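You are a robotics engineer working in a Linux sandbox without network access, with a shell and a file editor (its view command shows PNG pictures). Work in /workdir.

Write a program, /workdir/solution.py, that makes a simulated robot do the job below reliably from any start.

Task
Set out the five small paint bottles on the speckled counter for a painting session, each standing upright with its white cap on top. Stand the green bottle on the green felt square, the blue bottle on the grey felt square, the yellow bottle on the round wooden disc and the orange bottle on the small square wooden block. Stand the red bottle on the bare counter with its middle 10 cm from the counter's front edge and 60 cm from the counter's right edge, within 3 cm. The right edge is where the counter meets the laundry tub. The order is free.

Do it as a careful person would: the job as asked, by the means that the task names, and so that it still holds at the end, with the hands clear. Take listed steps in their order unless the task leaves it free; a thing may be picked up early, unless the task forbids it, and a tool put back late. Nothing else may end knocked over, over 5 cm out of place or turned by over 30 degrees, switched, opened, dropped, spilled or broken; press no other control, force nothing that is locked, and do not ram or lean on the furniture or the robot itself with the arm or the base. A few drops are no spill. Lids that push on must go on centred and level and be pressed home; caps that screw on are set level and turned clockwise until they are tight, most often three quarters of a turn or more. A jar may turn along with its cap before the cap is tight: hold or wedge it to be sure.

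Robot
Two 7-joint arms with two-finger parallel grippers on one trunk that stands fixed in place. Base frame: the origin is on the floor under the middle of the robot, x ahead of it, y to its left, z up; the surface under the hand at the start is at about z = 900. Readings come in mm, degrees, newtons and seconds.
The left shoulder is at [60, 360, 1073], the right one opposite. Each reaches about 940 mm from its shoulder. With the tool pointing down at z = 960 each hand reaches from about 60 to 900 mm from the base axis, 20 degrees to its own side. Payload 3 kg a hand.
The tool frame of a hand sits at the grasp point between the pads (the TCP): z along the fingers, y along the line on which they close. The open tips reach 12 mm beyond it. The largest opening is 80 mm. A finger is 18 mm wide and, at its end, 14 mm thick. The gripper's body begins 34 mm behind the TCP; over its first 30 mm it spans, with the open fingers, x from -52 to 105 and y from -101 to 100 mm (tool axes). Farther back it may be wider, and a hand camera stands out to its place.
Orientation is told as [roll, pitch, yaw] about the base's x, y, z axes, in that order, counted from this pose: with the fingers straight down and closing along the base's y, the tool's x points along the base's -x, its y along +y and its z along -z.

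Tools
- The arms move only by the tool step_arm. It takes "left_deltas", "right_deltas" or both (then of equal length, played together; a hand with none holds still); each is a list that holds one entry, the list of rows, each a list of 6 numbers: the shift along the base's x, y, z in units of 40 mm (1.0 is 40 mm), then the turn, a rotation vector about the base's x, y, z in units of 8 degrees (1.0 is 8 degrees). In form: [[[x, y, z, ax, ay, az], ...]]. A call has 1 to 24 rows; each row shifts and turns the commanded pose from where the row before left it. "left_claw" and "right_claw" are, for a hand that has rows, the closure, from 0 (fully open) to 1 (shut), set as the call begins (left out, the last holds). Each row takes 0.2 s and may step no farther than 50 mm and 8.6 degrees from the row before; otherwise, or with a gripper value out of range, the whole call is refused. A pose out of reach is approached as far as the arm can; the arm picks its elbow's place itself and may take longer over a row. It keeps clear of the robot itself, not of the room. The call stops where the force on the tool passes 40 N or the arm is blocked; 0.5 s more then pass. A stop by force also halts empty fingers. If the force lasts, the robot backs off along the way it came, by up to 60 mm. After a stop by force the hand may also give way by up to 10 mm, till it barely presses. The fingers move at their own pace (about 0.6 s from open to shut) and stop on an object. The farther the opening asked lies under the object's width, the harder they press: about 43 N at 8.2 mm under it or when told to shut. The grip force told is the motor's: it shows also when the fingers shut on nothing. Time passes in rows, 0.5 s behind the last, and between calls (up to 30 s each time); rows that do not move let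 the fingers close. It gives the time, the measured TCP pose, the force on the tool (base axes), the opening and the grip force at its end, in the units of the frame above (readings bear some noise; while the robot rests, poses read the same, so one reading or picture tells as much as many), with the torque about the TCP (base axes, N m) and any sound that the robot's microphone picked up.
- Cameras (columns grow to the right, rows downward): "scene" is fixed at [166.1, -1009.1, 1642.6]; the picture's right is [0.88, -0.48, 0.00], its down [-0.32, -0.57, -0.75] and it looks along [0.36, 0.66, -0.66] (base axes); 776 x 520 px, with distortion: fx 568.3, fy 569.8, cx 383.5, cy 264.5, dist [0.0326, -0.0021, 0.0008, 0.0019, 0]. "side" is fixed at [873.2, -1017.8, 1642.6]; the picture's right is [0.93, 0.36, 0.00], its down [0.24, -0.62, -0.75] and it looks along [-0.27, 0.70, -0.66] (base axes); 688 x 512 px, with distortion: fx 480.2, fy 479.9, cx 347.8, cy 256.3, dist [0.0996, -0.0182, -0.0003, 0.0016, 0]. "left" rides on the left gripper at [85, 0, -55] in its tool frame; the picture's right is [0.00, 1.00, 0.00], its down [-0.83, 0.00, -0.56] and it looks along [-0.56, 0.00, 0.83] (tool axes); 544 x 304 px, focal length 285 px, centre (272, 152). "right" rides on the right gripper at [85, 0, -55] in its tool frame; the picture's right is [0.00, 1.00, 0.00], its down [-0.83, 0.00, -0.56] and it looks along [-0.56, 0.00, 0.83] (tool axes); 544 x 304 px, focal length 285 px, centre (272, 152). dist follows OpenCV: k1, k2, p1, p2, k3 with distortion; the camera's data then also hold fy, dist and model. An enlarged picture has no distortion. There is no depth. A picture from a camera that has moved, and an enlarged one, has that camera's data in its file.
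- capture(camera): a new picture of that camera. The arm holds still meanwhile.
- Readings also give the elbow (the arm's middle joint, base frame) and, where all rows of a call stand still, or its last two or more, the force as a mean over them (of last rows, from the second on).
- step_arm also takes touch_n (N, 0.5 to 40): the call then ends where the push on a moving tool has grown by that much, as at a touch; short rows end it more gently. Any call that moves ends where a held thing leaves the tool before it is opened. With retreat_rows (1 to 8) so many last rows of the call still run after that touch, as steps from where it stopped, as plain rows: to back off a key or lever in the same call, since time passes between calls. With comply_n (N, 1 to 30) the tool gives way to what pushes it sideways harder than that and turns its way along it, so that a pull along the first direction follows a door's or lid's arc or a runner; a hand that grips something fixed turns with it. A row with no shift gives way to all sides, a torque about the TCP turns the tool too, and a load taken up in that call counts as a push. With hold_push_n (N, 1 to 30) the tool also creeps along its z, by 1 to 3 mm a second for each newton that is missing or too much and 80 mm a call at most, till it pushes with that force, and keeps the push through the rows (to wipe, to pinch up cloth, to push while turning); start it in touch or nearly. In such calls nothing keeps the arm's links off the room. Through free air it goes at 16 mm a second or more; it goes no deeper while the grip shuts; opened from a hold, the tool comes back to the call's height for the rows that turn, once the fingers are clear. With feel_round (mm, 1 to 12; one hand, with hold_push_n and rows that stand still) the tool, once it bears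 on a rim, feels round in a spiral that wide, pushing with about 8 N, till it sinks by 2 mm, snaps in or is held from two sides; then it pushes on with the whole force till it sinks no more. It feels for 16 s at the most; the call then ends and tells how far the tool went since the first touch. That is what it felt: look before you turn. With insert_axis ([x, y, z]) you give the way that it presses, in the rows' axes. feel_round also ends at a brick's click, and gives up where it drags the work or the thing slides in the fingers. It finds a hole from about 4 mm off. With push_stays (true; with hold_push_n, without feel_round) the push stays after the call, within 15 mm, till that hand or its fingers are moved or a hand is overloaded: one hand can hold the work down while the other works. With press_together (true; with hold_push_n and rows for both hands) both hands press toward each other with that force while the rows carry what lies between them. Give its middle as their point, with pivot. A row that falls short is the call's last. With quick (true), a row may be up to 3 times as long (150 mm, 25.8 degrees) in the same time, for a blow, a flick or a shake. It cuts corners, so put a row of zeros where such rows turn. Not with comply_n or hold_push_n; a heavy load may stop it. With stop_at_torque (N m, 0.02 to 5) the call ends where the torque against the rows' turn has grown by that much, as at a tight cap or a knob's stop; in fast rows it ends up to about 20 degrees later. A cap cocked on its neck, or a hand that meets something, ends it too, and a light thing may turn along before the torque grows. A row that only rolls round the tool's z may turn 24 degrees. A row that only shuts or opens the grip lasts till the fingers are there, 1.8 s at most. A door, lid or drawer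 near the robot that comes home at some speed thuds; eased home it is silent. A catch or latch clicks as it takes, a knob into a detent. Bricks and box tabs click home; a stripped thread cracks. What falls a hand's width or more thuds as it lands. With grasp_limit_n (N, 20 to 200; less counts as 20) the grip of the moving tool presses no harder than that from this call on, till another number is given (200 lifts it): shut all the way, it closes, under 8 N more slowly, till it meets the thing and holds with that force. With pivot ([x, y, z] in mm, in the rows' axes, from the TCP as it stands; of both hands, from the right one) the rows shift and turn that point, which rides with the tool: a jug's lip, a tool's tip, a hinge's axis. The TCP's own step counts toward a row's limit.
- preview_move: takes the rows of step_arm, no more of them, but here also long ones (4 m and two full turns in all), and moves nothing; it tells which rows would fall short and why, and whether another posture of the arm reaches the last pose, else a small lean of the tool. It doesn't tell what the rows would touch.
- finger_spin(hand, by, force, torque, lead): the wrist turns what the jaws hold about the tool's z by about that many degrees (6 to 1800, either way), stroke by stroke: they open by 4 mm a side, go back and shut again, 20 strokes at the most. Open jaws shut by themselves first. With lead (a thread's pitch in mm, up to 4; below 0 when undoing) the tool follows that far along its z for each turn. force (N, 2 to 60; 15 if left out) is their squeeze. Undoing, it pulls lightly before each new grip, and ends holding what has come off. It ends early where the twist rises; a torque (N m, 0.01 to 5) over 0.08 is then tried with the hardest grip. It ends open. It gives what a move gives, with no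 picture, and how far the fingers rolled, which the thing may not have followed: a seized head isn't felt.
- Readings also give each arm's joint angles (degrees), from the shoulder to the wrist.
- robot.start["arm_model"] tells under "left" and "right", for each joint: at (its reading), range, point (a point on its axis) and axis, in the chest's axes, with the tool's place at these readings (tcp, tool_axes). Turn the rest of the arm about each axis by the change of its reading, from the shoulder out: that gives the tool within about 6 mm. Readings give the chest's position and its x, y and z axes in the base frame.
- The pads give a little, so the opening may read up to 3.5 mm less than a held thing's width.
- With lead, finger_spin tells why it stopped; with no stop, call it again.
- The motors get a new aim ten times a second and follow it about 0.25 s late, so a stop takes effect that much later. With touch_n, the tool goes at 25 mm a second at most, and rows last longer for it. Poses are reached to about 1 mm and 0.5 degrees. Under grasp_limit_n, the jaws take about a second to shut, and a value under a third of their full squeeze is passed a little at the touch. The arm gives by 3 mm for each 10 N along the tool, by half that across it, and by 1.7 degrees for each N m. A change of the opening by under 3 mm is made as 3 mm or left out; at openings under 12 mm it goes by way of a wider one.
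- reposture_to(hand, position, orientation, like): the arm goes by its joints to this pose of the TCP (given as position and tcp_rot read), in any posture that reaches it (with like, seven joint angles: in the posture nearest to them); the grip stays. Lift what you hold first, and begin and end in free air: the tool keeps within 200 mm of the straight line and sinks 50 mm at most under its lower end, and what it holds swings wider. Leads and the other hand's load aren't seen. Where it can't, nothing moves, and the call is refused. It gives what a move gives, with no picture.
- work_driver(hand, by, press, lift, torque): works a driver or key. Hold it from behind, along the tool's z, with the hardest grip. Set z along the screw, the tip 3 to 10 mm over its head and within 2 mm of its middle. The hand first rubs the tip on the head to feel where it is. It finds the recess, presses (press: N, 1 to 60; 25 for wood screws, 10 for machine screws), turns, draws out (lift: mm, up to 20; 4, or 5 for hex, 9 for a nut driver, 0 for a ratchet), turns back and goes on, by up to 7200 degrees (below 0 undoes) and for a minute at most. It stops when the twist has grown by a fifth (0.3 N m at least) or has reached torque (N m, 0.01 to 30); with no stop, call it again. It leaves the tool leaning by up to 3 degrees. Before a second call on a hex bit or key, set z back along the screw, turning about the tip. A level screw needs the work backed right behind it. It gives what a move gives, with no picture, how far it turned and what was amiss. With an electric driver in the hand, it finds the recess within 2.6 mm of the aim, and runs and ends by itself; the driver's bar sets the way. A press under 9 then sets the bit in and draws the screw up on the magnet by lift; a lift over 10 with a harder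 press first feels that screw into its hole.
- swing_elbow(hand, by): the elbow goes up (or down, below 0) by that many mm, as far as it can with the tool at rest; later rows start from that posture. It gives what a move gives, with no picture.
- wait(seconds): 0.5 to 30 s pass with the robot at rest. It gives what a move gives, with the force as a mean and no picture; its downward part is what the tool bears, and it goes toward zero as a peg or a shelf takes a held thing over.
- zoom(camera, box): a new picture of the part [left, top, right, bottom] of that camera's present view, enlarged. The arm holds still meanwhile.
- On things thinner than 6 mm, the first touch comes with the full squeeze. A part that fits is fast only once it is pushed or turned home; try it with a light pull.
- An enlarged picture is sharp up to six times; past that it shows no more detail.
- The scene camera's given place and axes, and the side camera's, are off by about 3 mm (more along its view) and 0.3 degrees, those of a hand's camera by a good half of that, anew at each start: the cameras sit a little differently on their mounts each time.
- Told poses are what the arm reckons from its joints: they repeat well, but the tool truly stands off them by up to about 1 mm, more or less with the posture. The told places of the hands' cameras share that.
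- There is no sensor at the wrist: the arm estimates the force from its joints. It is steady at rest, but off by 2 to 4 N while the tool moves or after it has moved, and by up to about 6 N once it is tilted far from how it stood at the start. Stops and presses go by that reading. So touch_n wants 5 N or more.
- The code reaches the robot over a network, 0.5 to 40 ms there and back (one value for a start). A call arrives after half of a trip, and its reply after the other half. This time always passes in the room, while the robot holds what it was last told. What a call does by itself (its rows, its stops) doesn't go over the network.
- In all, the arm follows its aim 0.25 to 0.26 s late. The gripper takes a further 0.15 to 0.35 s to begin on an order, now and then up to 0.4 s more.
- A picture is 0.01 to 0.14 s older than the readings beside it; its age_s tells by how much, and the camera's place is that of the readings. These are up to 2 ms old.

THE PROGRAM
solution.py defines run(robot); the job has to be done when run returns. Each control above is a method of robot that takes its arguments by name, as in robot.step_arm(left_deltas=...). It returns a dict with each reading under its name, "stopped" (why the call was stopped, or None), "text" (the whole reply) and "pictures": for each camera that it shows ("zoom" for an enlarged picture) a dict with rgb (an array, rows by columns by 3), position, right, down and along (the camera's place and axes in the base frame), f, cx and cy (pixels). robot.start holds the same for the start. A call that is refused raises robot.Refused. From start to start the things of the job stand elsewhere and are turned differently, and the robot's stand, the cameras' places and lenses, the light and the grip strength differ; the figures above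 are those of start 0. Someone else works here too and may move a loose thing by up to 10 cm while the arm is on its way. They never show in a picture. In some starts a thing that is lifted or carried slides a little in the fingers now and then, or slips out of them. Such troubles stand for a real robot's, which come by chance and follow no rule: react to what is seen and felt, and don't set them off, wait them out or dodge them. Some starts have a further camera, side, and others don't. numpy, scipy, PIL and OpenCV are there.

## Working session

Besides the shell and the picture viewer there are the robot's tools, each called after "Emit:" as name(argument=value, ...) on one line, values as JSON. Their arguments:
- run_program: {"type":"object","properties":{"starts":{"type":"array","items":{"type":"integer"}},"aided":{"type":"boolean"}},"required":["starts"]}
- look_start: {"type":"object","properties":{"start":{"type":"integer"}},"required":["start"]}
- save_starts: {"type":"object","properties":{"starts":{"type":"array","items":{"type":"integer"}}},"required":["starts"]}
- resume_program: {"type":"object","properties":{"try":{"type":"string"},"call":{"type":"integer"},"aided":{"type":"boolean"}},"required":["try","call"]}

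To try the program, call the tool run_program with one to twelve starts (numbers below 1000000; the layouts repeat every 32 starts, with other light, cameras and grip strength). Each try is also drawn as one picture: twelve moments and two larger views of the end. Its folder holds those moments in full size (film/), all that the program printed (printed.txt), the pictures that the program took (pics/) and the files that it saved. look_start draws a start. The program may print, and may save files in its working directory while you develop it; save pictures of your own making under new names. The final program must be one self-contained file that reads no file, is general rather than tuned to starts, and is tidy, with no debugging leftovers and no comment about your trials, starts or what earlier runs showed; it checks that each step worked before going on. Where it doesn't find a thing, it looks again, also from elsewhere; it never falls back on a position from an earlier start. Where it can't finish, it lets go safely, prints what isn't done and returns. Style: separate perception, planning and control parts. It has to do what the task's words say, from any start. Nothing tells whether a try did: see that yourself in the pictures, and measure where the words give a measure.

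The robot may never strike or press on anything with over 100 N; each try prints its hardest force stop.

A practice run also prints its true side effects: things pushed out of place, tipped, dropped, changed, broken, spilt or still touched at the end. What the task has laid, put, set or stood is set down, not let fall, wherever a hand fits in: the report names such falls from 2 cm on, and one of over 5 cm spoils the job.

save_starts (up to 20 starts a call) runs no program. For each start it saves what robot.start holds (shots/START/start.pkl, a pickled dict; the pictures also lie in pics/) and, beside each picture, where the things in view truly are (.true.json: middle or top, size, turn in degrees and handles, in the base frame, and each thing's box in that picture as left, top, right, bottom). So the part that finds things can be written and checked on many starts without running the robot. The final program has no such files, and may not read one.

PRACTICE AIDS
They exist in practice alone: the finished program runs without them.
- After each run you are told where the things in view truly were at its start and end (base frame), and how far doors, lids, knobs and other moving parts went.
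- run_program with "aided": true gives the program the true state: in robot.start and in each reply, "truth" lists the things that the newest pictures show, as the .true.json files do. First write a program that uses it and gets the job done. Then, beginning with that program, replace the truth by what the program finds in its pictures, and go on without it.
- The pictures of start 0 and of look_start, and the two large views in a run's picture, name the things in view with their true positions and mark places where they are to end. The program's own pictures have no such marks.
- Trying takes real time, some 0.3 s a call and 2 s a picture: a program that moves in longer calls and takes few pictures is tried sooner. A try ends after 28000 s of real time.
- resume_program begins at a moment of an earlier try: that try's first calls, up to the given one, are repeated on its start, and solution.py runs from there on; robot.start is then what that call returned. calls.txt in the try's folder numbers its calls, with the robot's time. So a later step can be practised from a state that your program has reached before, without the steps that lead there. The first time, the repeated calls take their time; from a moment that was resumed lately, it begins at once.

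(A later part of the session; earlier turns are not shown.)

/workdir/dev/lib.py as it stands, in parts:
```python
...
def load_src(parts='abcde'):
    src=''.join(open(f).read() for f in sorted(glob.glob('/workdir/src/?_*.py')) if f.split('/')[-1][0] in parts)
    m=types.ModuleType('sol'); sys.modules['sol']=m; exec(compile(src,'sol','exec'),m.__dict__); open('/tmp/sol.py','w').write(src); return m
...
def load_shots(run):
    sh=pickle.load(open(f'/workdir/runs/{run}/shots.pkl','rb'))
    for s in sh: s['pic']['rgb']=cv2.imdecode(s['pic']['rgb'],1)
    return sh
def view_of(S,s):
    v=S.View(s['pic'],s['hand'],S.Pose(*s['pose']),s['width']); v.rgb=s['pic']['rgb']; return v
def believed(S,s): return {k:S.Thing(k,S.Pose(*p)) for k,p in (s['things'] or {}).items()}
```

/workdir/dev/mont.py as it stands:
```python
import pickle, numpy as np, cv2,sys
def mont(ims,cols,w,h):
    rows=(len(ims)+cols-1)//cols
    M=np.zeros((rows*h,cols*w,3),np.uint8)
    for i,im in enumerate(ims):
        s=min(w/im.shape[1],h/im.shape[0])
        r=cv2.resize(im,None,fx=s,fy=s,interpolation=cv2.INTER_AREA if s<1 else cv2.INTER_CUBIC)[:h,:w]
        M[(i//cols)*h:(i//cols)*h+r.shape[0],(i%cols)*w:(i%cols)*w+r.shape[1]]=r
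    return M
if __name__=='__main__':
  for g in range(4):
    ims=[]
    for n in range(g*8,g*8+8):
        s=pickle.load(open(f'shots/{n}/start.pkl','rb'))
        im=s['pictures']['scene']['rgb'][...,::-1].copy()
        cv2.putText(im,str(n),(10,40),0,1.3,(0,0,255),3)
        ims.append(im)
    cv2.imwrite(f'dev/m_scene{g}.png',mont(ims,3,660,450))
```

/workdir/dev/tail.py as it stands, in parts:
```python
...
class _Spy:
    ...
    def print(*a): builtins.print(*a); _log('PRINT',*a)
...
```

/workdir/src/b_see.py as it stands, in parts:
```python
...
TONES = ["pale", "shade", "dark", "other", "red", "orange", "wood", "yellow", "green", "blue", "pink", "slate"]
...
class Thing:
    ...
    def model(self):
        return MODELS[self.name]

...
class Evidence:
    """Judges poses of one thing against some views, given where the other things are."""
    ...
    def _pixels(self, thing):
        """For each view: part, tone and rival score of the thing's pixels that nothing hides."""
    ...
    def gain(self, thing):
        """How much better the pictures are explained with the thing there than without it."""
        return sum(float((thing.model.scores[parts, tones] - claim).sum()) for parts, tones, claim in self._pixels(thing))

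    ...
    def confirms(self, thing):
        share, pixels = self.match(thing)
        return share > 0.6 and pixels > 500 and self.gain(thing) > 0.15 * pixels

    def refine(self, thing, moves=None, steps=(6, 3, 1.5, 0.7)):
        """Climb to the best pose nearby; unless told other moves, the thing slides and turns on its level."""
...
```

```bash
cd /workdir && cat src/c_room.py src/d_plan.py
```

```text
# --------------------------------------------------------------------------------------------
# Perception: the counter and what else stands on it
# --------------------------------------------------------------------------------------------

@dataclass
class Counter:
    """The counter's frame: a point of the front edge (the right corner, once found) and the bearing of u."""
    origin: np.ndarray
    heading: float

    @property
    def axes(self):
        return Pose(UP, self.heading).matrix[:2, :2]

    def coords(self, points):
        return (np.asarray(points)[..., :2] - self.origin) @ self.axes

    def point(self, coords, z=COUNTER_Z):
        flat = np.asarray(coords, float) @ self.axes.T + self.origin
        return np.concatenate([flat, np.full(flat.shape[:-1] + (1,), z)], axis=-1)


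def any_view(views, layer, points):
    return np.any([view.sample(getattr(view, layer), points) for view in views], axis=0)


def bare_points(views):
    """Points, about 4 mm apart, of the large stretches of bare counter that the views show."""
    points = Counter(np.zeros(2), 0).point(grid_of(np.arange(-700, 1300, 4.0), np.arange(-1400, 1400, 4.0)))
    bare = any_view(views, "bare", points)
    labels, _ = ndimage.label(ndimage.binary_dilation(bare, iterations=2))
    return points[bare & (np.bincount(labels[bare], minlength=labels.max() + 1)[labels] > 400)]


def best_step(views, points, inward, width):
    """The line across this direction with most bare counter behind it and, in sight, least before it."""
    depths = points @ inward
    bins = np.arange(depths.min() - width - 1, depths.max() + width + 1)
    witnessed = any_view(views, "compared", points - width * inward)
    behind, before = (np.cumsum(np.histogram(depths, bins, weights=weight * 1.0)[0])
                      for weight in (witnessed, np.ones(len(points))))
    contrast = (behind[2 * width:] - behind[width:-width]) - (before[width:-width] - before[:-2 * width])
    return contrast.max(), bins[contrast.argmax() + width + 1]


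def find_front_edge(views):
    """The counter's frame on the longest edge that faces the robot, or None."""
    points = bare_points(views)
    if len(points) < 600:
        return None

    def rate(heading):
        contrast, edge = best_step(views, points, direction(heading), 20)
        return contrast * (edge > 100), heading, edge

    _, heading, _ = max(rate(angle) for angle in np.arange(-88, 90, 2.0))
    contrast, heading, edge = max(rate(angle) for angle in heading + np.arange(-2, 2, 0.1))
    return Counter(direction(heading)[:2] * (edge - 1.5), heading) if contrast > 120 else None


def find_corner(views, counter):
    """The counter's frame moved to its right corner, or None if the views do not show the counter end."""
    u, v = counter.coords(bare_points(views)).T
    end = np.sort(v[(u > 0) & (u < 250)])[25] - 3
    beyond = counter.point(grid_of(np.arange(10, 200, 10), end - np.arange(20, 120, 10)))
    if any_view(views, "compared", beyond).mean() > 0.4:
        return Counter(counter.point([0, end])[:2], counter.heading)
    return None


class Clutter:
    """Everything on the counter that is not part of the job, as a field of signed distances.

    Whatever no pair of views shows as bare counter is taken to be occupied.  A free-standing thing
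    is a little higher than the lines of sight past it allow, for glass and thin parts do not
    block them; what they show to be flat is a mark on the counter.  What hides its own back, as appliances do,
    is taken to be low at its rim and to rise inwards.
    """
    CELL = 5.0
    LOW, HIGH = np.array([-200.0, -200.0, COUNTER_Z]), np.array([500.0, 1900.0, COUNTER_Z + 280])
    TALLEST = 200.0

    def __init__(self, views, counter, things):
        self.counter = counter
        us, vs, zs = (np.arange(low, high, self.CELL) for low, high in zip(self.LOW, self.HIGH))
        self.cells = grid_of(us, vs)
        self.heights = self._heights(views, counter.point(self.cells), things)
        solid = zs - COUNTER_Z < self.heights[..., None]
        self.field = (ndimage.distance_transform_edt(~solid) - ndimage.distance_transform_edt(solid)) * self.CELL
        self.field -= np.sign(self.field) * self.CELL / 2

    def _heights(self, views, ground, things):
        taken = ~any_view(views, "bare", ground) & (self.cells > 10).all(axis=-1)
        for thing in things:
            for along in np.linspace(0, thing.model.height, 5):
                taken &= flat_distance(ground, thing.pose.along(along)) > thing.model.radius + 16
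        taken = ndimage.binary_opening(ndimage.binary_closing(taken, np.ones((3, 3))), np.ones((3, 3)))

        bulk, _ = ndimage.label(ndimage.distance_transform_edt(taken) > 4)
        behind = np.isin(bulk, np.setdiff1d(bulk[-8:], 0))
        behind = taken & (ndimage.distance_transform_edt(~behind) <= 6)
        heights = behind * (80 + 0.7 * self.CELL * ndimage.distance_transform_edt(behind))

        labels, count = ndimage.label(taken & ~behind)
        for label in range(1, count + 1):
            columns, height = ground[labels == label], 10.0
            while len(columns) > 2 and height < self.TALLEST:
                height += 10
                columns = columns[~any_view(views, "bare", columns + height * UP)]
            width = np.sqrt(np.count_nonzero(labels == label)) * self.CELL
            heights[labels == label] = min(1.25 * height, 2.5 * width) if height > 45 else 0
        return np.minimum(heights, self.TALLEST)

    def distance(self, points):
        coords = np.concatenate([self.counter.coords(points), points[..., 2:]], axis=-1)
        index = np.moveaxis((coords - self.LOW) / self.CELL, -1, 0)
        return ndimage.map_coordinates(self.field, index, order=1, mode="nearest")


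# --------------------------------------------------------------------------------------------
# Planning: the hand and its reach
# --------------------------------------------------------------------------------------------

OPENING = 60.0      # between the pads, before a grip and after it
APPROACH = 60.0     # the straight run along the fingers to and from a grip
TRAVEL_Z = COUNTER_Z + 215
TIGHTEST = -12.0    # the least room (see Scene.room) with which a move is still tried, by touch
CAMERA_MOUNT = np.array([-85.0, 0.0, 55.0])


def spheres(*groups):
    return np.vstack([points for points, _ in groups]), np.concatenate([np.full(len(p), r) for p, r in groups])


HAND = spheres((box_points((-4, 4), (-37, 37), (-5, 8)), 7),
               (box_points((0,), (-45, 45), (22,)), 14),
               (box_points((-24, 0, 24), np.linspace(-93, 93, 13), (42, 70, 95)), 8),
               (box_points((44,), (-30, 0, 30), (42, 70, 95)), 8),
               (box_points((-45, -65, -85, -98), (-15, 15), (46, 70)), 9),
               (box_points((0,), (0,), (150, 200, 250)), 62))


def stretch(hand, pose):
    """The distance from shoulder to wrist."""
    return np.linalg.norm(pose.along(210) - shoulder(hand))


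def unwound(hand, point, yaw):
    """The yaw, counted the way round that the arm's last joint can turn to it."""
    return wrapped(yaw, bearing(point - shoulder(hand)) - 55 * SIDES[hand])


def strain(hand, pose):
    """How awkward a pose is for this arm; infinite if it is plainly out of reach."""
    twist = SIDES[hand] * (pose.yaw - bearing(pose.point - shoulder(hand)))
    length = stretch(hand, pose)
    if not (280 < length < 810 and -200 < twist < 95):
        return np.inf
    return max(0, length - 700) / 7 + (twist / 60) ** 2


def backed(pose):
    return pose.moved_to(pose.along(APPROACH))


def overhead(hand, pose):
    """The pose raised until the whole hand is above all things, and drawn in if the arm is short of it there."""
    points, radii = HAND
    lowest = (pose.carry(points)[:, 2] - radii).min()
    if lowest >= TRAVEL_Z:
        return pose
    pose = pose.at_height(pose.point[2] + TRAVEL_Z - lowest)
    inward = direction(bearing(shoulder(hand) - pose.point))
    return pose.moved_to(pose.point + inward * np.clip(stretch(hand, pose) - 780, 0, 70))


def travel(hand, start, end):
    """A path for the empty hand: up, across and down."""
    return [overhead(hand, start), overhead(hand, end), end]


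def parking_pose(hand):
    return Pose(shoulder(hand) + [270, 140 * SIDES[hand], 177])


def lookouts(counter, v):
    """Hands and poses, best first, from which a camera sees the counter's front strip at v."""
    hands = sorted(SIDES, key=lambda hand: flat_distance(shoulder(hand), counter.point([0, v])))
    for hand, (u, pitch) in itertools.product(hands, ((0, 12), (-30, 6), (-70, 0), (-120, -8))):
        camera = Pose(counter.point([u, v], COUNTER_Z + 340), counter.heading, pitch)
        pose = camera.moved_to(camera.carry(-CAMERA_MOUNT))
        if stretch(hand, pose) < 830:
            yield hand, pose


# --------------------------------------------------------------------------------------------
# Planning: moving one bottle
# --------------------------------------------------------------------------------------------

@dataclass
class Scene:
    """What is believed about the counter and the things on it."""
    counter: Counter
    clutter: Clutter
    things: dict
    corner_found: bool

    def others(self, name):
        return [thing for thing in self.things.values() if thing.name != name]

    def goal(self, name):
        """Where the bottle's foot belongs, or None if that is not known."""
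        if PLACES[name] is None:
            return self.counter.point(RED_SPOT) if self.corner_found else None
        support = self.things.get(PLACES[name])
        return support and support.pose.along(support.model.height)

    def in_place(self, name):
        bottle, goal = self.things.get(name), self.goal(name)
        return (bottle is not None and goal is not None and bottle.upright
                and flat_distance(bottle.middle, goal) < TOLERANCES[name])

    def room(self, points, radii, name):
        """The least room round each set of spheres, the named bottle aside.

        The job's own things are measured far better than the clutter, so a gap to them counts
        for more; touching one scores TIGHTEST.
        """
        room = self.clutter.distance(points) - radii
        for thing in self.others(name):
            if not thing.is_flat:
                room = np.minimum(room, 3 * (thing.distance(points) - radii) + TIGHTEST)
        return room.min(axis=-1)

    def hand_room(self, poses, name):
        points, radii = HAND
        points = np.array([pose.carry(points) for pose in poses])
        above = (points[..., 2] - radii).min(axis=-1) > COUNTER_Z + 3
        return np.where(above, self.room(points, radii, name), -np.inf)

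    def standing_gap(self, point, name):
        """The gap on the counter round a bottle stood at this point, its own support aside."""
        own = PLACES[name] and self.things.get(PLACES[name])
        gaps = [flat_distance(point, thing.pose.along(along)) - thing.model.radius
                for thing in self.others(name) for along in np.linspace(0, thing.model.height, 5)
                if thing.is_bottle or not (own and flat_distance(point, own.middle) < 10)]
        return min(gaps, default=np.inf) - BOTTLE_RADIUS


@dataclass(frozen=True)
class Grip:
    """How a bottle is held: how far from its foot, and at what pitch the hand is when the bottle stands."""
    along: float
    pitch: float

    def bottle(self, name, hand_pose):
        """The bottle in a hand at this pose."""
        pose = replace(hand_pose, pitch=hand_pose.pitch - self.pitch)
        return Thing(name, pose.moved_to(pose.along(-self.along)))

    def point_on(self, bottle):
        point = bottle.pose.along(self.along)
        return np.r_[point[:2], max(point[2], COUNTER_Z + 20)]


@dataclass(frozen=True)
class Transfer:
    name: str
    hand: str
    grip: Grip
    pick: Pose
    carry: list
    place: Pose

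    def reach_in(self, start):
        return travel(self.hand, start, backed(self.pick)) + [self.pick]

    def reach_out(self):
        return self.carry + [self.place, backed(self.place), overhead(self.hand, backed(self.place))]


def crowding(room):
    return np.where(room > TIGHTEST, np.maximum(0, 24 - room) ** 2 / 12, np.inf)


def picks_of(bottle, hand, keep_lying):
    """Grips and hand poses for the bottle.  One that is not upright is held in the plane of its slant."""
    if bottle.upright:
        options = [(Grip(73, pitch), yaw, pitch) for pitch in (0, -15, -30) for yaw in range(0, 360, 10)]
    else:
        slant = bottle.pose.pitch
        grips = [Grip(45, -slant), Grip(45, slant)] if keep_lying else [Grip(70, 0), Grip(70, -25), Grip(68, -50)]
        options = [(grip, bottle.pose.yaw + yaw, grip.pitch + sign * slant)
                   for grip in grips for yaw, sign in ((0, 1), (180, -1))]
    for grip, yaw, pitch in options:
        if abs(pitch) < 48:
            point = grip.point_on(bottle)
            yield grip, Pose(point, unwound(hand, point, yaw), pitch)


def low_route(scene, name, start, end, foot_z):
    """The way for a hanging bottle between two points: round other things and away from the front edge."""
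    ends = scene.counter.coords(np.array([start, end]))
    us = np.arange(min(20, ends[:, 0].min()), 380, 5.0)
    vs = np.arange(ends[:, 1].min() - 120, ends[:, 1].max() + 120, 5.0)
    cells = grid_of(us, vs).reshape(-1, 2)
    points, radii = spheres((box_points((0,), (0,), (16, 45)), BOTTLE_RADIUS), (box_points((0,), (0,), (85,)), 30))
    room = scene.room(scene.counter.point(cells, foot_z)[:, None] + points, radii, name)
    toll = 1 + (np.maximum(0, 45 - room) / 10) ** 2 + (np.maximum(0, 80 - cells[:, 0]) / 30) ** 2

    index = np.arange(len(cells)).reshape(len(us), len(vs))
    links = [(index[:-1], index[1:]), (index[:, :-1], index[:, 1:]),
             (index[:-1, :-1], index[1:, 1:]), (index[:-1, 1:], index[1:, :-1])]
    a, b = (np.concatenate([link[side].ravel() for link in links]) for side in (0, 1))
    graph = sparse.csr_matrix(((toll[a] + toll[b]) * flat_distance(cells[a], cells[b]), (a, b)), (len(cells),) * 2)
    first, last = (int(flat_distance(cells, point).argmin()) for point in ends)
    _, before = dijkstra(graph, directed=False, indices=last, return_predecessors=True)
    chain = [first]
    while chain[-1] != last:
        chain.append(before[chain[-1]])
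    smooth = ndimage.uniform_filter1d(cells[chain], 5, axis=0, mode="nearest")
    return scene.counter.point(np.vstack([ends[0], smooth[3:-2:3], ends[1]]))


class Planner:
    """Proposes ways to move one bottle, the easiest first."""
    LIFTS = (45, 85, 135)

    def __init__(self, scene, name, barred):
        self.scene, self.name, self.barred = scene, name, barred
        self.bottle = scene.things[name]
        self.routes = {}

    def to_goal(self):
        """Transfers onto the bottle's own place, none if it lies or that place is taken."""
        goal = self.scene.goal(self.name)
        if goal is None or self.bottle.pose.pitch > 25:
            return []
        spots = [(goal, 0)]
        if PLACES[self.name] is None:
            spots += [(goal + offset * direction(angle), offset) for offset in (8, 16) for angle in range(0, 360, 60)]
        gaps = [self.scene.standing_gap(spot, self.name) for spot, _ in spots]
        return self._transfers([(spot, cost + 2 * max(0, 20 - gap)) for (spot, cost), gap in zip(spots, gaps) if gap > 4])

    def to_spare_spot(self, keep_lying=False):
        """Transfers to a free spot from which the bottle's place is easier to reach."""
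        scene, here = self.scene, self.bottle.middle
        goals = {name: goal for name in PLACES if (goal := scene.goal(name)) is not None}
        goal = goals.get(self.name, here)
        next_hand = min(SIDES, key=lambda hand: flat_distance(shoulder(hand), goal))
        spots = []
        offsets = np.arange(-480, 481, 30) + scene.counter.coords(here)[1]
        for spot in scene.counter.point(grid_of(np.arange(70, 221, 30), offsets)).reshape(-1, 3):
            gap = min(scene.standing_gap(spot, self.name), scene.clutter.distance(spot[None] + 20 * UP)[0] - BOTTLE_RADIUS,
                      *(flat_distance(spot, point) - 45 for point in goals.values()))
            if gap > (40 if keep_lying else 15) and (flat_distance(spot, here) > 50 or not self.bottle.upright):
                onward = max(0, flat_distance(spot, shoulder(next_hand)) - 680) / 3
                spots.append((spot, (flat_distance(here, spot) + flat_distance(spot, goal)) / 30 + onward + max(0, 50 - gap) / 4))
        return self._transfers(sorted(spots, key=lambda entry: entry[1])[:30], keep_lying)

    def _costs(self, hand, poses):
        """How hard it is for this hand to go into each of these poses and out again."""
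        costs = np.array([max(strain(hand, pose), strain(hand, backed(pose))) for pose in poses])
        for index, pose in enumerate(poses):
            if any(flat_distance(pose.point, bar.point) < 15 and abs(pose.yaw - bar.yaw) < 25 for bar in self.barred):
                costs[index] += 60
        near = np.flatnonzero(np.isfinite(costs))
        if len(near):
            runs = [poses[i].moved_to(poses[i].along(length)) for i in near for length in (0, APPROACH / 2, APPROACH)]
            costs[near] += crowding(self.scene.hand_room(runs, self.name).reshape(-1, 3).min(axis=1))
        return costs

    def _righting_cost(self, bottle):
        """How hard it would be to pick this lying bottle up for standing it."""
        return min((self._costs(hand, [pose])[0] for hand in SIDES for _, pose in picks_of(bottle, hand, False)),
                   default=np.inf)

    def _places(self, hand, grip, spots, keep_lying):
        """The cheapest hand poses that put the bottle down on the spots, with their costs."""
        height, pitch = (20, 0) if keep_lying else (grip.along, grip.pitch)
        options = [(Pose(spot + height * UP, unwound(hand, spot, yaw), pitch), cost)
                   for spot, cost in spots for yaw in range(0, 360, 10 if len(spots) < 15 else 20)]
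        costs = self._costs(hand, [pose for pose, _ in options]) + [cost for _, cost in options]
        for index in np.flatnonzero(np.isfinite(costs)) if keep_lying else ():
            laid = grip.bottle(self.name, options[index][0]).pose
            laid = Pose(laid.point - 3 * UP, laid.yaw + 180 * (laid.pitch < 0), 90)
            costs[index] += self._righting_cost(Thing(self.name, laid))
        return [(options[i][0], costs[i]) for i in np.argsort(costs)[:40] if np.isfinite(costs[i])]

    def _transfers(self, spots, keep_lying=False):
        """Yields costs and transfers, carried as low as is clear."""
        queue, order = [], itertools.count()
        for hand in SIDES if spots else ():
            picks = list(picks_of(self.bottle, hand, keep_lying))
            places = {}
            for (grip, pick), pick_cost in zip(picks, self._costs(hand, [pose for _, pose in picks])):
                if np.isfinite(pick_cost):
                    if grip not in places:
                        places[grip] = self._places(hand, grip, spots, keep_lying)
                    for place, place_cost in places[grip]:
                        cost = pick_cost + place_cost + abs(place.yaw - pick.yaw) / 30 + abs(pick.pitch)
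                        queue.append((cost, next(order), 0, Transfer(self.name, hand, grip, pick, [], place)))
        heapq.heapify(queue)
        for _ in range(400):
            if not queue:
                return
            cost, _, attempt, transfer = heapq.heappop(queue)
            carry = self._carry(transfer, self.LIFTS[attempt])
            if carry:
                yield cost, replace(transfer, carry=carry)
            elif attempt + 1 < len(self.LIFTS):
                heapq.heappush(queue, (cost + 10, next(order), attempt + 1, transfer))

    def _carry(self, transfer, lift):
        """The poses from above the pick to above the place, or None if hand or bottle would lack room."""
        pick, place, grip = transfer.pick, transfer.place, transfer.grip
        z = max(pick.point[2], place.point[2]) + lift
        key = (*pick.point[:2].round(), *place.point[:2].round(), round(z))
        if key not in self.routes:
            self.routes[key] = low_route(self.scene, self.name, pick.point, place.point, z - grip.along)
        route = self.routes[key]
        carry = [Pose(np.r_[point[:2], z], pick.yaw + t * (place.yaw - pick.yaw), pick.pitch + t * (place.pitch - pick.pitch))
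                 for point, t in zip(route, np.linspace(0, 1, len(route)))]
        poses = [pick] + subdivide([pick, *carry, place], 15, 8)
        axes = np.array([grip.bottle(self.name, pose).pose.carry(box_points((0,), (0,), (16, 40, 64, 86))) for pose in poses])
        bottle_room = self.scene.room(axes, BOTTLE_RADIUS, self.name)
        for room in (self.scene.hand_room(poses, self.name), bottle_room):
            if room.min() < min(12, room[0], room[-1]) - 2:
                return None
        return carry
```

```bash
cd /workdir && cat dev/tail.py dev/lib.py dev/shots.py dev/build.sh; ls runs; python dev/shots.py 008_start0 18 20 42 44
```

```text
# ======== development harness (never part of the final file) ========
import time as _t, pickle as _p, traceback as _tb
_LOG=None
def _log(*a):
    _LOG.write(' '.join(str(x) for x in a)+'\n'); _LOG.flush()
def _fp(p): return '[%.0f %.0f %.0f y%.0f p%.0f]'%(*p.point,p.yaw,p.pitch)
_shots=[]; _J=[]
class _Spy:
    def __init__(s,r): s.r=r; s.start=r.start; s.Refused=r.Refused; s.n=0; s.clock=0
    def __getattr__(s,k):
        f=getattr(s.r,k)
        def g(**kw):
            s.n+=1
            r=f(**kw); s.clock=r.get('clock',s.clock)
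            if k=='step_arm':
                h='left' if 'left_deltas' in kw else 'right'
                _log('   #%d t%.0f'%(s.n,s.clock),h,len(kw[h+'_deltas'][0]),'rows',{a:b for a,b in kw.items() if 'deltas' not in a} or '','->',r[h+'_position'],r[h+'_tcp_rot'],'w',r[h+'_width'],'F',r[h+'_wrist_force'],r['stopped'] or '',[l for l in r['text'].split('\n') if 'heard' in l or 'short' in l] or '')
            elif k=='preview_move' and 'fall short' in r['text']: _log('   #%d pv'%s.n,list(kw)[0],r['text'][:220].replace('\n',' | '))
            elif k=='capture':
                h=kw['camera']; a=_J[0].arms[h]; p=a.pose
                _shots.append(dict(n=s.n,hand=h,pic=r['pictures'][h],pose=(p.point,p.yaw,p.pitch),width=a.opening,truth=r.get('truth'),
                   things={k:(t.pose.point,t.pose.yaw,t.pose.pitch) for k,t in _J[0].scene.things.items()} if _J[0].scene else None))
                _log('   #%d shot %d'%(s.n,len(_shots)-1),h)
            return r
        return g
def _wrap(cls,name,before=None,after=None):
    f=getattr(cls,name)
    def g(self,*a,**k):
        if before: before(self,*a,**k)
        t=_t.process_time(); r=f(self,*a,**k)
        if after: after(self,r,_t.process_time()-t)
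        return r
    setattr(cls,name,g)
def _things(j): return ' '.join('%s(%.0f,%.0f,z%.0f,y%.0f,p%.0f)'%(k,*j.scene.counter.coords(t.middle),t.pose.point[2],t.pose.yaw,t.pose.pitch) for k,t in j.scene.things.items())
def _after_survey(j,r,t):
    _log('SURVEY cpu %.0f'%t,j.scene.counter,j.scene.corner_found,j.span,_things(j))
    cv2.imwrite('heights.png',cv2.applyColorMap(np.uint8(j.scene.clutter.heights[30:130,30:330][::-1,::-1]/200*255),cv2.COLORMAP_TURBO))
    _p.dump(dict(origin=j.scene.counter.origin,heading=j.scene.counter.heading,heights=j.scene.clutter.heights,things={k:(t.pose.point,t.pose.yaw,t.pose.pitch) for k,t in j.scene.things.items()}),open('scene.pkl','wb'))
_wrap(Job,'survey',after=_after_survey)
_wrap(Job,'find_again',before=lambda j:_log('FIND_AGAIN',j.doubted),after=lambda j,r,t:_log('FOUND cpu %.0f'%t,_things(j)))
_wrap(Job,'inspect',after=lambda j,r,t:_log('INSPECTED',j.doubted,_things(j)))
_wrap(Job,'choose',after=lambda j,r,t:_log('CHOSE cpu %.1f'%t,r and (r.name,r.hand,r.grip,_fp(r.pick),_fp(r.place),'z%.0f'%r.carry[0].point[2],j.scene.hand_room([r.pick,r.place],r.name).round())))
_run=run
def run(robot):
    global _LOG,print
    _LOG=open('log.txt','w'); import builtins
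    def print(*a): builtins.print(*a); _log('PRINT',*a)
    _init=Job.__init__
    def init(s,r): _init(s,r); _J[:]=[s]; _prepare(s,r)
    Job.__init__=init
    t0=_t.process_time(); spy=_Spy(robot)
    try: _run(spy)
    except Exception: print(_tb.format_exc())
    finally:
        Job.__init__=_init
        print('calls',spy.n,'shots',len(_shots),'clock',spy.clock,'cpu %.0f'%(_t.process_time()-t0))
        for s in _shots: s['pic']=dict(s['pic'],rgb=cv2.imencode('.png',s['pic']['rgb'])[1])
        _p.dump(_shots,open('shots.pkl','wb')); _shots.clear()
def _prepare(job,robot): pass
import sys,pickle,glob,types
import numpy as np,cv2
def load_src(parts='abcde'):
    src=''.join(open(f).read() for f in sorted(glob.glob('/workdir/src/?_*.py')) if f.split('/')[-1][0] in parts)
    m=types.ModuleType('sol'); sys.modules['sol']=m; exec(compile(src,'sol','exec'),m.__dict__); open('/tmp/sol.py','w').write(src); return m
NAMES=['green','green felt','blue','grey felt','yellow','disc','orange','block','red']
def truth_things(T):
    L=[t for t in T if t['name'] in('paint bottle','felt patch','printing block','wooden blank')]
    assert len(L)==9,len(L); return dict(zip(NAMES,L))
def mkview(S,s):
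    r,p,y=s['rot']; v=S.View(s['pic'],S.Pose(np.array(s['pos']),S.tool_turn(y,p,r)),s['width']); v.rgb=s['pic']['rgb']; v.hand=s['hand']; return v
PAL=np.array([(0,0,0),(235,235,235),(140,140,140),(60,60,60),(200,200,0),(0,0,255),(0,128,255),(90,150,190),(0,255,255),(0,200,0),(255,60,0),(200,0,255)],np.uint8)
def overlay(S,v,things):
    im=v.rgb[...,::-1].copy()
    for t in things:
        d=t.draw(v)
        if d:
            w,c=d; c=np.where(c>1,c,0).astype(np.uint8); e=cv2.morphologyEx(c,cv2.MORPH_GRADIENT,np.ones((2,2)))>0; im[w][e]=(255,0,255)
    return im
def load_shots(run):
    sh=pickle.load(open(f'/workdir/runs/{run}/shots.pkl','rb'))
    for s in sh: s['pic']['rgb']=cv2.imdecode(s['pic']['rgb'],1)
    return sh
def view_of(S,s):
    v=S.View(s['pic'],s['hand'],S.Pose(*s['pose']),s['width']); v.rgb=s['pic']['rgb']; return v
def believed(S,s): return {k:S.Thing(k,S.Pose(*p)) for k,p in (s['things'] or {}).items()}
import sys; sys.path.insert(0,'/workdir/dev')
from lib import *
from mont import mont
S=load_src('abc')
sh=load_shots(sys.argv[1]); ims=[]
PAL=np.array([(235,235,235),(150,150,150),(60,60,60),(200,200,0),(0,0,255),(0,128,255),(90,150,190),(0,255,255),(0,200,0),(255,60,0),(200,0,255),(150,110,100)],np.uint8)
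for i in map(int,sys.argv[2:]):
    v=view_of(S,sh[i]); a=overlay(S,v,believed(S,sh[i]).values())[::-1,::-1].copy(); cv2.putText(a,str(i),(5,298),0,.6,(0,0,255),2)
    ims+=[v.rgb[::-1,::-1,::-1],a,(PAL[v.tones]*v.open[...,None])[::-1,::-1]]
cv2.imwrite('/workdir/dev/s.png',mont(ims,3,544,304))
#!/bin/bash
cd /workdir; cat src/?_*.py > solution.py
for f in "$@"; do cat dev/$f.py >> solution.py; done
python -c "import ast;ast.parse(open('/workdir/solution.py').read())" && wc -l solution.py
003_start4
004_start0
005_start0
005_start1
005_start2
005_start3
005_start4
005_start5
006_start10
006_start11
006_start12
006_start13
006_start14
006_start15
006_start2
006_start4
006_start6
006_start7
006_start8
006_start9
007_start33
007_start34
007_start36
007_start38
007_start43
007_start46
007_start49
007_start54
007_start55
007_start59
008_start0
008_start4
```

View /workdir/dev/s.png

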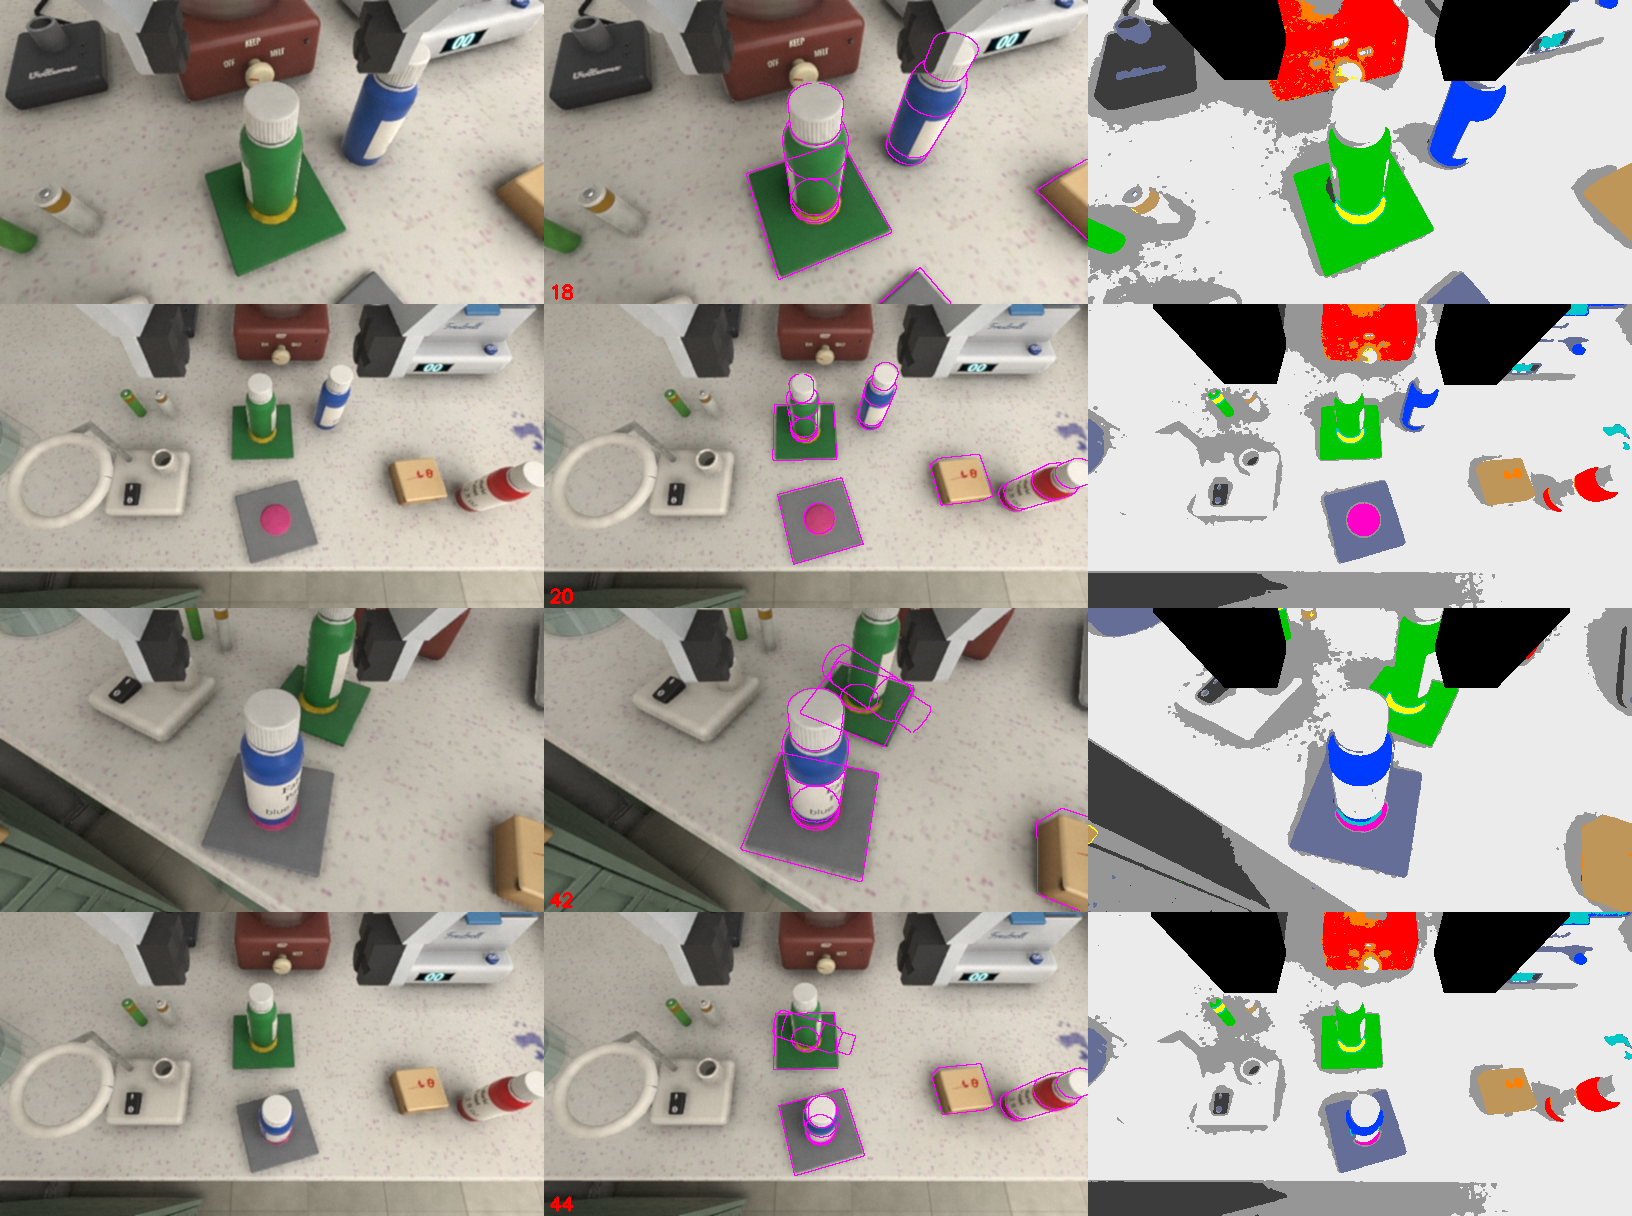

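```bash
cd /workdir && cat > dev/parts.py <<'E'
import sys; sys.path.insert(0,'/workdir/dev')
from lib import *
S=load_src('abc')
sh=load_shots(sys.argv[1])
def show(ev,t):
    sc=t.model.scores; c=np.zeros(sc.shape)
    for p,tn,_ in ev._pixels(t): np.add.at(c,(p,tn),1)
    tot=c.sum(1); sh_=((c*(sc>=0)).sum(1)+40)/(tot+40)
    print('  ',t.name,'gain %.0f'%ev.gain(t),'px',int(tot[2:].sum()),'conf',ev.confirms(t),' | '.join('%.2f/%d %s'%(sh_[i],tot[i],{S.TONES[k]:int(c[i,k]) for k in np.argsort(-c[i])[:2] if sc[i,k]<0 and c[i,k]>0}) for i in range(1,len(tot))))
name=sys.argv[2]
for i in map(int,sys.argv[3:]):
    v=view_of(S,sh[i]); B=believed(S,sh[i]); print(i)
    ev=S.Evidence([v],[t for k,t in B.items() if k!=name])
    show(ev,B[name]); f=ev.refine(B[name]); print('   moved',(f.middle-B[name].middle).round(1)); show(ev,f)
print(sh[42]['truth'][:14])
E
python dev/parts.py 008_start0 green 18 19 20 21; python dev/parts.py 008_start0 blue 42 43 44 45 | head -20
```

```text
18
   green gain 4145 px 7190 conf False 1.00/1555 {} | 0.14/251 {'yellow': 236, 'other': 15} | 0.94/1765 {} | 0.86/2336 {'shade': 205} | 1.00/2838 {}
   moved [ 3.  -0.8  0. ]
   green gain 4470 px 7130 conf False 1.00/1600 {} | 0.51/248 {'other': 98} | 1.00/1800 {} | 0.74/2313 {'pale': 343} | 0.99/2769 {}
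19
   green gain 875 px 1726 conf False 0.92/352 {} | 0.46/100 {'yellow': 45, 'other': 26} | 0.95/600 {} | 0.74/575 {'pale': 88} | 1.00/451 {}
   moved [ 3.7 -2.9  0. ]
   green gain 1070 px 1647 conf True 1.00/332 {} | 0.63/107 {'other': 49} | 1.00/604 {} | 0.70/570 {'pale': 107} | 1.00/366 {}
20
   green gain 1008 px 1708 conf False 0.97/296 {} | 0.33/87 {'yellow': 62, 'other': 22} | 0.94/508 {} | 0.82/530 {'shade': 51} | 1.00/583 {}
   moved [ 3.8 -2.2  0. ]
   green gain 1176 px 1712 conf True 1.00/329 {} | 0.65/86 {'other': 38} | 1.00/516 {} | 0.70/528 {'pale': 117} | 1.00/582 {}
21
   green gain 911 px 1804 conf False 0.98/356 {} | 0.31/94 {'yellow': 79, 'other': 14} | 0.94/572 {} | 0.82/562 {'shade': 64} | 1.00/576 {}
   moved [ 4.5 -3.   0. ]
   green gain 1058 px 1762 conf True 1.00/391 {} | 0.72/98 {'other': 36} | 1.00/583 {} | 0.67/563 {'pale': 132} | 1.00/518 {}
[{'name': 'paint bottle', 'centre': [704.0, 265.0, 955.0], 'size': [33.0, 33.0, 98.0], 'yaw': 81.0, 'tilt': 0, 'foot_top_z': [906.0, 1004.0]}, {'name': 'felt patch', 'centre': [702.0, 265.0, 903.0], 'size': [80.0, 80.0, 6.0], 'yaw': 2.0, 'tilt': 0, 'foot_top_z': [900.0, 906.0]}, {'name': 'paint bottle', 'centre': [586.0, 249.0, 955.0], 'size': [33.0, 33.0, 98.0], 'yaw': 0.0, 'tilt': 0, 'foot_top_z': [906.0, 1004.0]}, {'name': 'felt patch', 'centre': [586.0, 248.0, 903.0], 'size': [80.0, 80.0, 6.0], 'yaw': -74.0, 'tilt': 0, 'foot_top_z': [900.0, 906.0]}, {'name': 'paint bottle', 'centre': [631.0, -333.0, 957.0], 'size': [33.0, 33.0, 98.0], 'yaw': 20.0, 'tilt': 0, 'foot_top_z': [908.0, 1006.0]}, {'name': 'wooden blank', 'centre': [631.0, -333.0, 904.0], 'size': [76.0, 76.0, 8.0], 'yaw': 46.0, 'tilt': 0, 'foot_top_z': [900.0, 908.0]}, {'name': 'paint bottle', 'centre': [653.0, -243.0, 949.0], 'size': [33.0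, 33.0, 98.0], 'yaw': 62.0, 'tilt': 0, 'foot_top_z': [900.0, 998.0]}, {'name': 'printing block', 'centre': [630.0, 79.0, 912.0], 'size': [50.0, 50.0, 24.0], 'yaw': -173.0, 'tilt': 0, 'foot_top_z': [900.0, 924.0]}, {'name': 'paint bottle', 'centre': [611.0, 14.0, 949.0], 'size': [33.0, 33.0, 98.0], 'yaw': 166.0, 'tilt': 0, 'foot_top_z': [900.0, 998.0]}, {'name': 'dye counter top', 'top': [650.0, -160.0, 900.0], 'size': [1160.0, 200.0], 'yaw': -90.0}, {'name': 'magnifier light', 'centre': [612.0, 406.0, 969.0], 'size': [101.0, 115.0, 137.0], 'yaw': -90.0, 'tilt': 0, 'foot_top_z': [900.0, 1037.0]}, {'name': 'magnifier light switch', 'centre': [612.0, 412.0, 920.0], 'handles': [[620.0, 412.0, 926.0]], 'moves': 'turns', 'axis': [0.0, 1.0, 0.0], 'pivot': [612.0, 412.0, 918.0], 'now': -10.0, 'shut_open': [-10.0, 10.0]}, {'name': 'spare battery', 'centre': [730.0, 390.0, 925.0], 'size': [14.0, 14.0, 50.0], 'yaw': 0.0, 'tilt': 0, 'foot_top_z': [900.0, 950.0]}, {'name': 'batik wax pot dial', 'centre': [802.0, 240.0, 932.0], 'handles': [[799.0, 240.0, 932.0]], 'moves': 'turns', 'axis': [1.0, 0.0, 0.0], 'pivot': [815.0, 240.0, 932.0], 'now': 0.0, 'shut_open': [0.0, 140.0]}]
42
   blue gain 5348 px 7365 conf False 1.00/1094 {} | 0.14/254 {'other': 134, 'pink': 119} | 0.97/1833 {} | 0.84/2398 {'pale': 226} | 1.00/2880 {}
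   moved [0.7 0.  0. ]
   blue gain 5440 px 7351 conf False 1.00/1090 {} | 0.18/245 {'other': 157, 'pink': 76} | 0.98/1840 {} | 0.83/2393 {'pale': 258} | 1.00/2873 {}
43
   blue gain 1496 px 1838 conf False 1.00/401 {} | 0.39/64 {'pink': 63} | 0.88/394 {'other': 35} | 0.86/574 {'pale': 67} | 0.98/806 {'blue': 20}
   moved [1.5 2.2 0. ]
   blue gain 1700 px 1861 conf False 1.00/430 {} | 0.51/66 {'other': 35, 'pink': 11} | 1.00/404 {} | 0.82/583 {'pale': 86} | 1.00/808 {}
44
   blue gain 1013 px 1356 conf True 1.00/98 {} | 0.66/27 {'pink': 21} | 0.72/168 {'pink': 52} | 0.70/440 {'pale': 74} | 0.93/721 {'blue': 52}
   moved [2.2 1.5 0. ]
   blue gain 1367 px 1358 conf True 1.00/173 {} | 0.69/34 {'pink': 15, 'pale': 6} | 0.94/177 {} | 0.81/435 {'slate': 44} | 1.00/712 {}
45
   blue gain 1492 px 1933 conf False 1.00/297 {} | 0.55/70 {'other': 31} | 0.93/438 {} | 0.72/605 {'slate': 98} | 0.98/820 {'blue': 20}
   moved [2.2 1.5 0. ]
   blue gain 1796 px 1908 conf False 1.00/303 {} | 0.51/73 {'other': 45} | 0.97/425 {} | 0.83/598 {'slate': 72} | 1.00/812 {}
[{'name': 'paint bottle', 'centre': [704.0, 265.0, 955.0], 'size': [33.0, 33.0, 98.0], 'yaw': 81.0, 'tilt': 0, 'foot_top_z': [906.0, 1004.0]}, {'name': 'felt patch', 'centre': [702.0, 265.0, 903.0], 'size': [80.0, 80.0, 6.0], 'yaw': 2.0, 'tilt': 0, 'foot_top_z': [900.0, 906.0]}, {'name': 'paint bottle', 'centre': [586.0, 249.0, 955.0], 'size': [33.0, 33.0, 98.0], 'yaw': 0.0, 'tilt': 0, 'foot_top_z': [906.0, 1004.0]}, {'name': 'felt patch', 'centre': [586.0, 248.0, 903.0], 'size': [80.0, 80.0, 6.0], 'yaw': -74.0, 'tilt': 0, 'foot_top_z': [900.0, 906.0]}, {'name': 'paint bottle', 'centre': [631.0, -333.0, 957.0], 'size': [33.0, 33.0, 98.0], 'yaw': 20.0, 'tilt': 0, 'foot_top_z': [908.0, 1006.0]}, {'name': 'wooden blank', 'centre':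 [631.0, -333.0, 904.0], 'size': [76.0, 76.0, 8.0], 'yaw': 46.0, 'tilt': 0, 'foot_top_z': [900.0, 908.0]}, {'name': 'paint bottle', 'centre': [653.0, -243.0, 949.0], 'size': [33.0, 33.0, 98.0], 'yaw': 62.0, 'tilt': 0, 'foot_top_z': [900.0, 998.0]}, {'name': 'printing block', 'centre': [630.0, 79.0, 912.0], 'size': [50.0, 50.0, 24.0], 'yaw': -173.0, 'tilt': 0, 'foot_top_z': [900.0, 924.0]}, {'name': 'paint bottle', 'centre': [611.0, 14.0, 949.0], 'size': [33.0, 33.0, 98.0], 'yaw': 166.0, 'tilt': 0, 'foot_top_z': [900.0, 998.0]}, {'name': 'dye counter top', 'top': [650.0, -160.0, 900.0], 'size': [1160.0, 200.0], 'yaw': -90.0}, {'name': 'magnifier light', 'centre': [612.0, 406.0, 969.0], 'size': [101.0, 115.0, 137.0], 'yaw': -90.0, 'tilt': 0, 'foot_top_z': [900.0, 1037.0]}, {'name': 'magnifier light switch', 'centre': [612.0, 412.0, 920.0], 'handles': [[620.0, 412.0, 926.0]], 'moves': 'turns', 'axis': [0.0, 1.0, 0.0], 'pivot': [612.0, 412.0, 918.0], 'now': -10.0, 'shut_open': [-10.0, 10.0]}, {'name': 'spare battery', 'centre': [730.0, 390.0, 925.0], 'size': [14.0, 14.0, 50.0], 'yaw': 0.0, 'tilt': 0, 'foot_top_z': [900.0, 950.0]}, {'name': 'batik wax pot dial', 'centre': [802.0, 240.0, 932.0], 'handles': [[799.0, 240.0, 932.0]], 'moves': 'turns', 'axis': [1.0, 0.0, 0.0], 'pivot': [815.0, 240.0, 932.0], 'now': 0.0, 'shut_open': [0.0, 140.0]}]
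```

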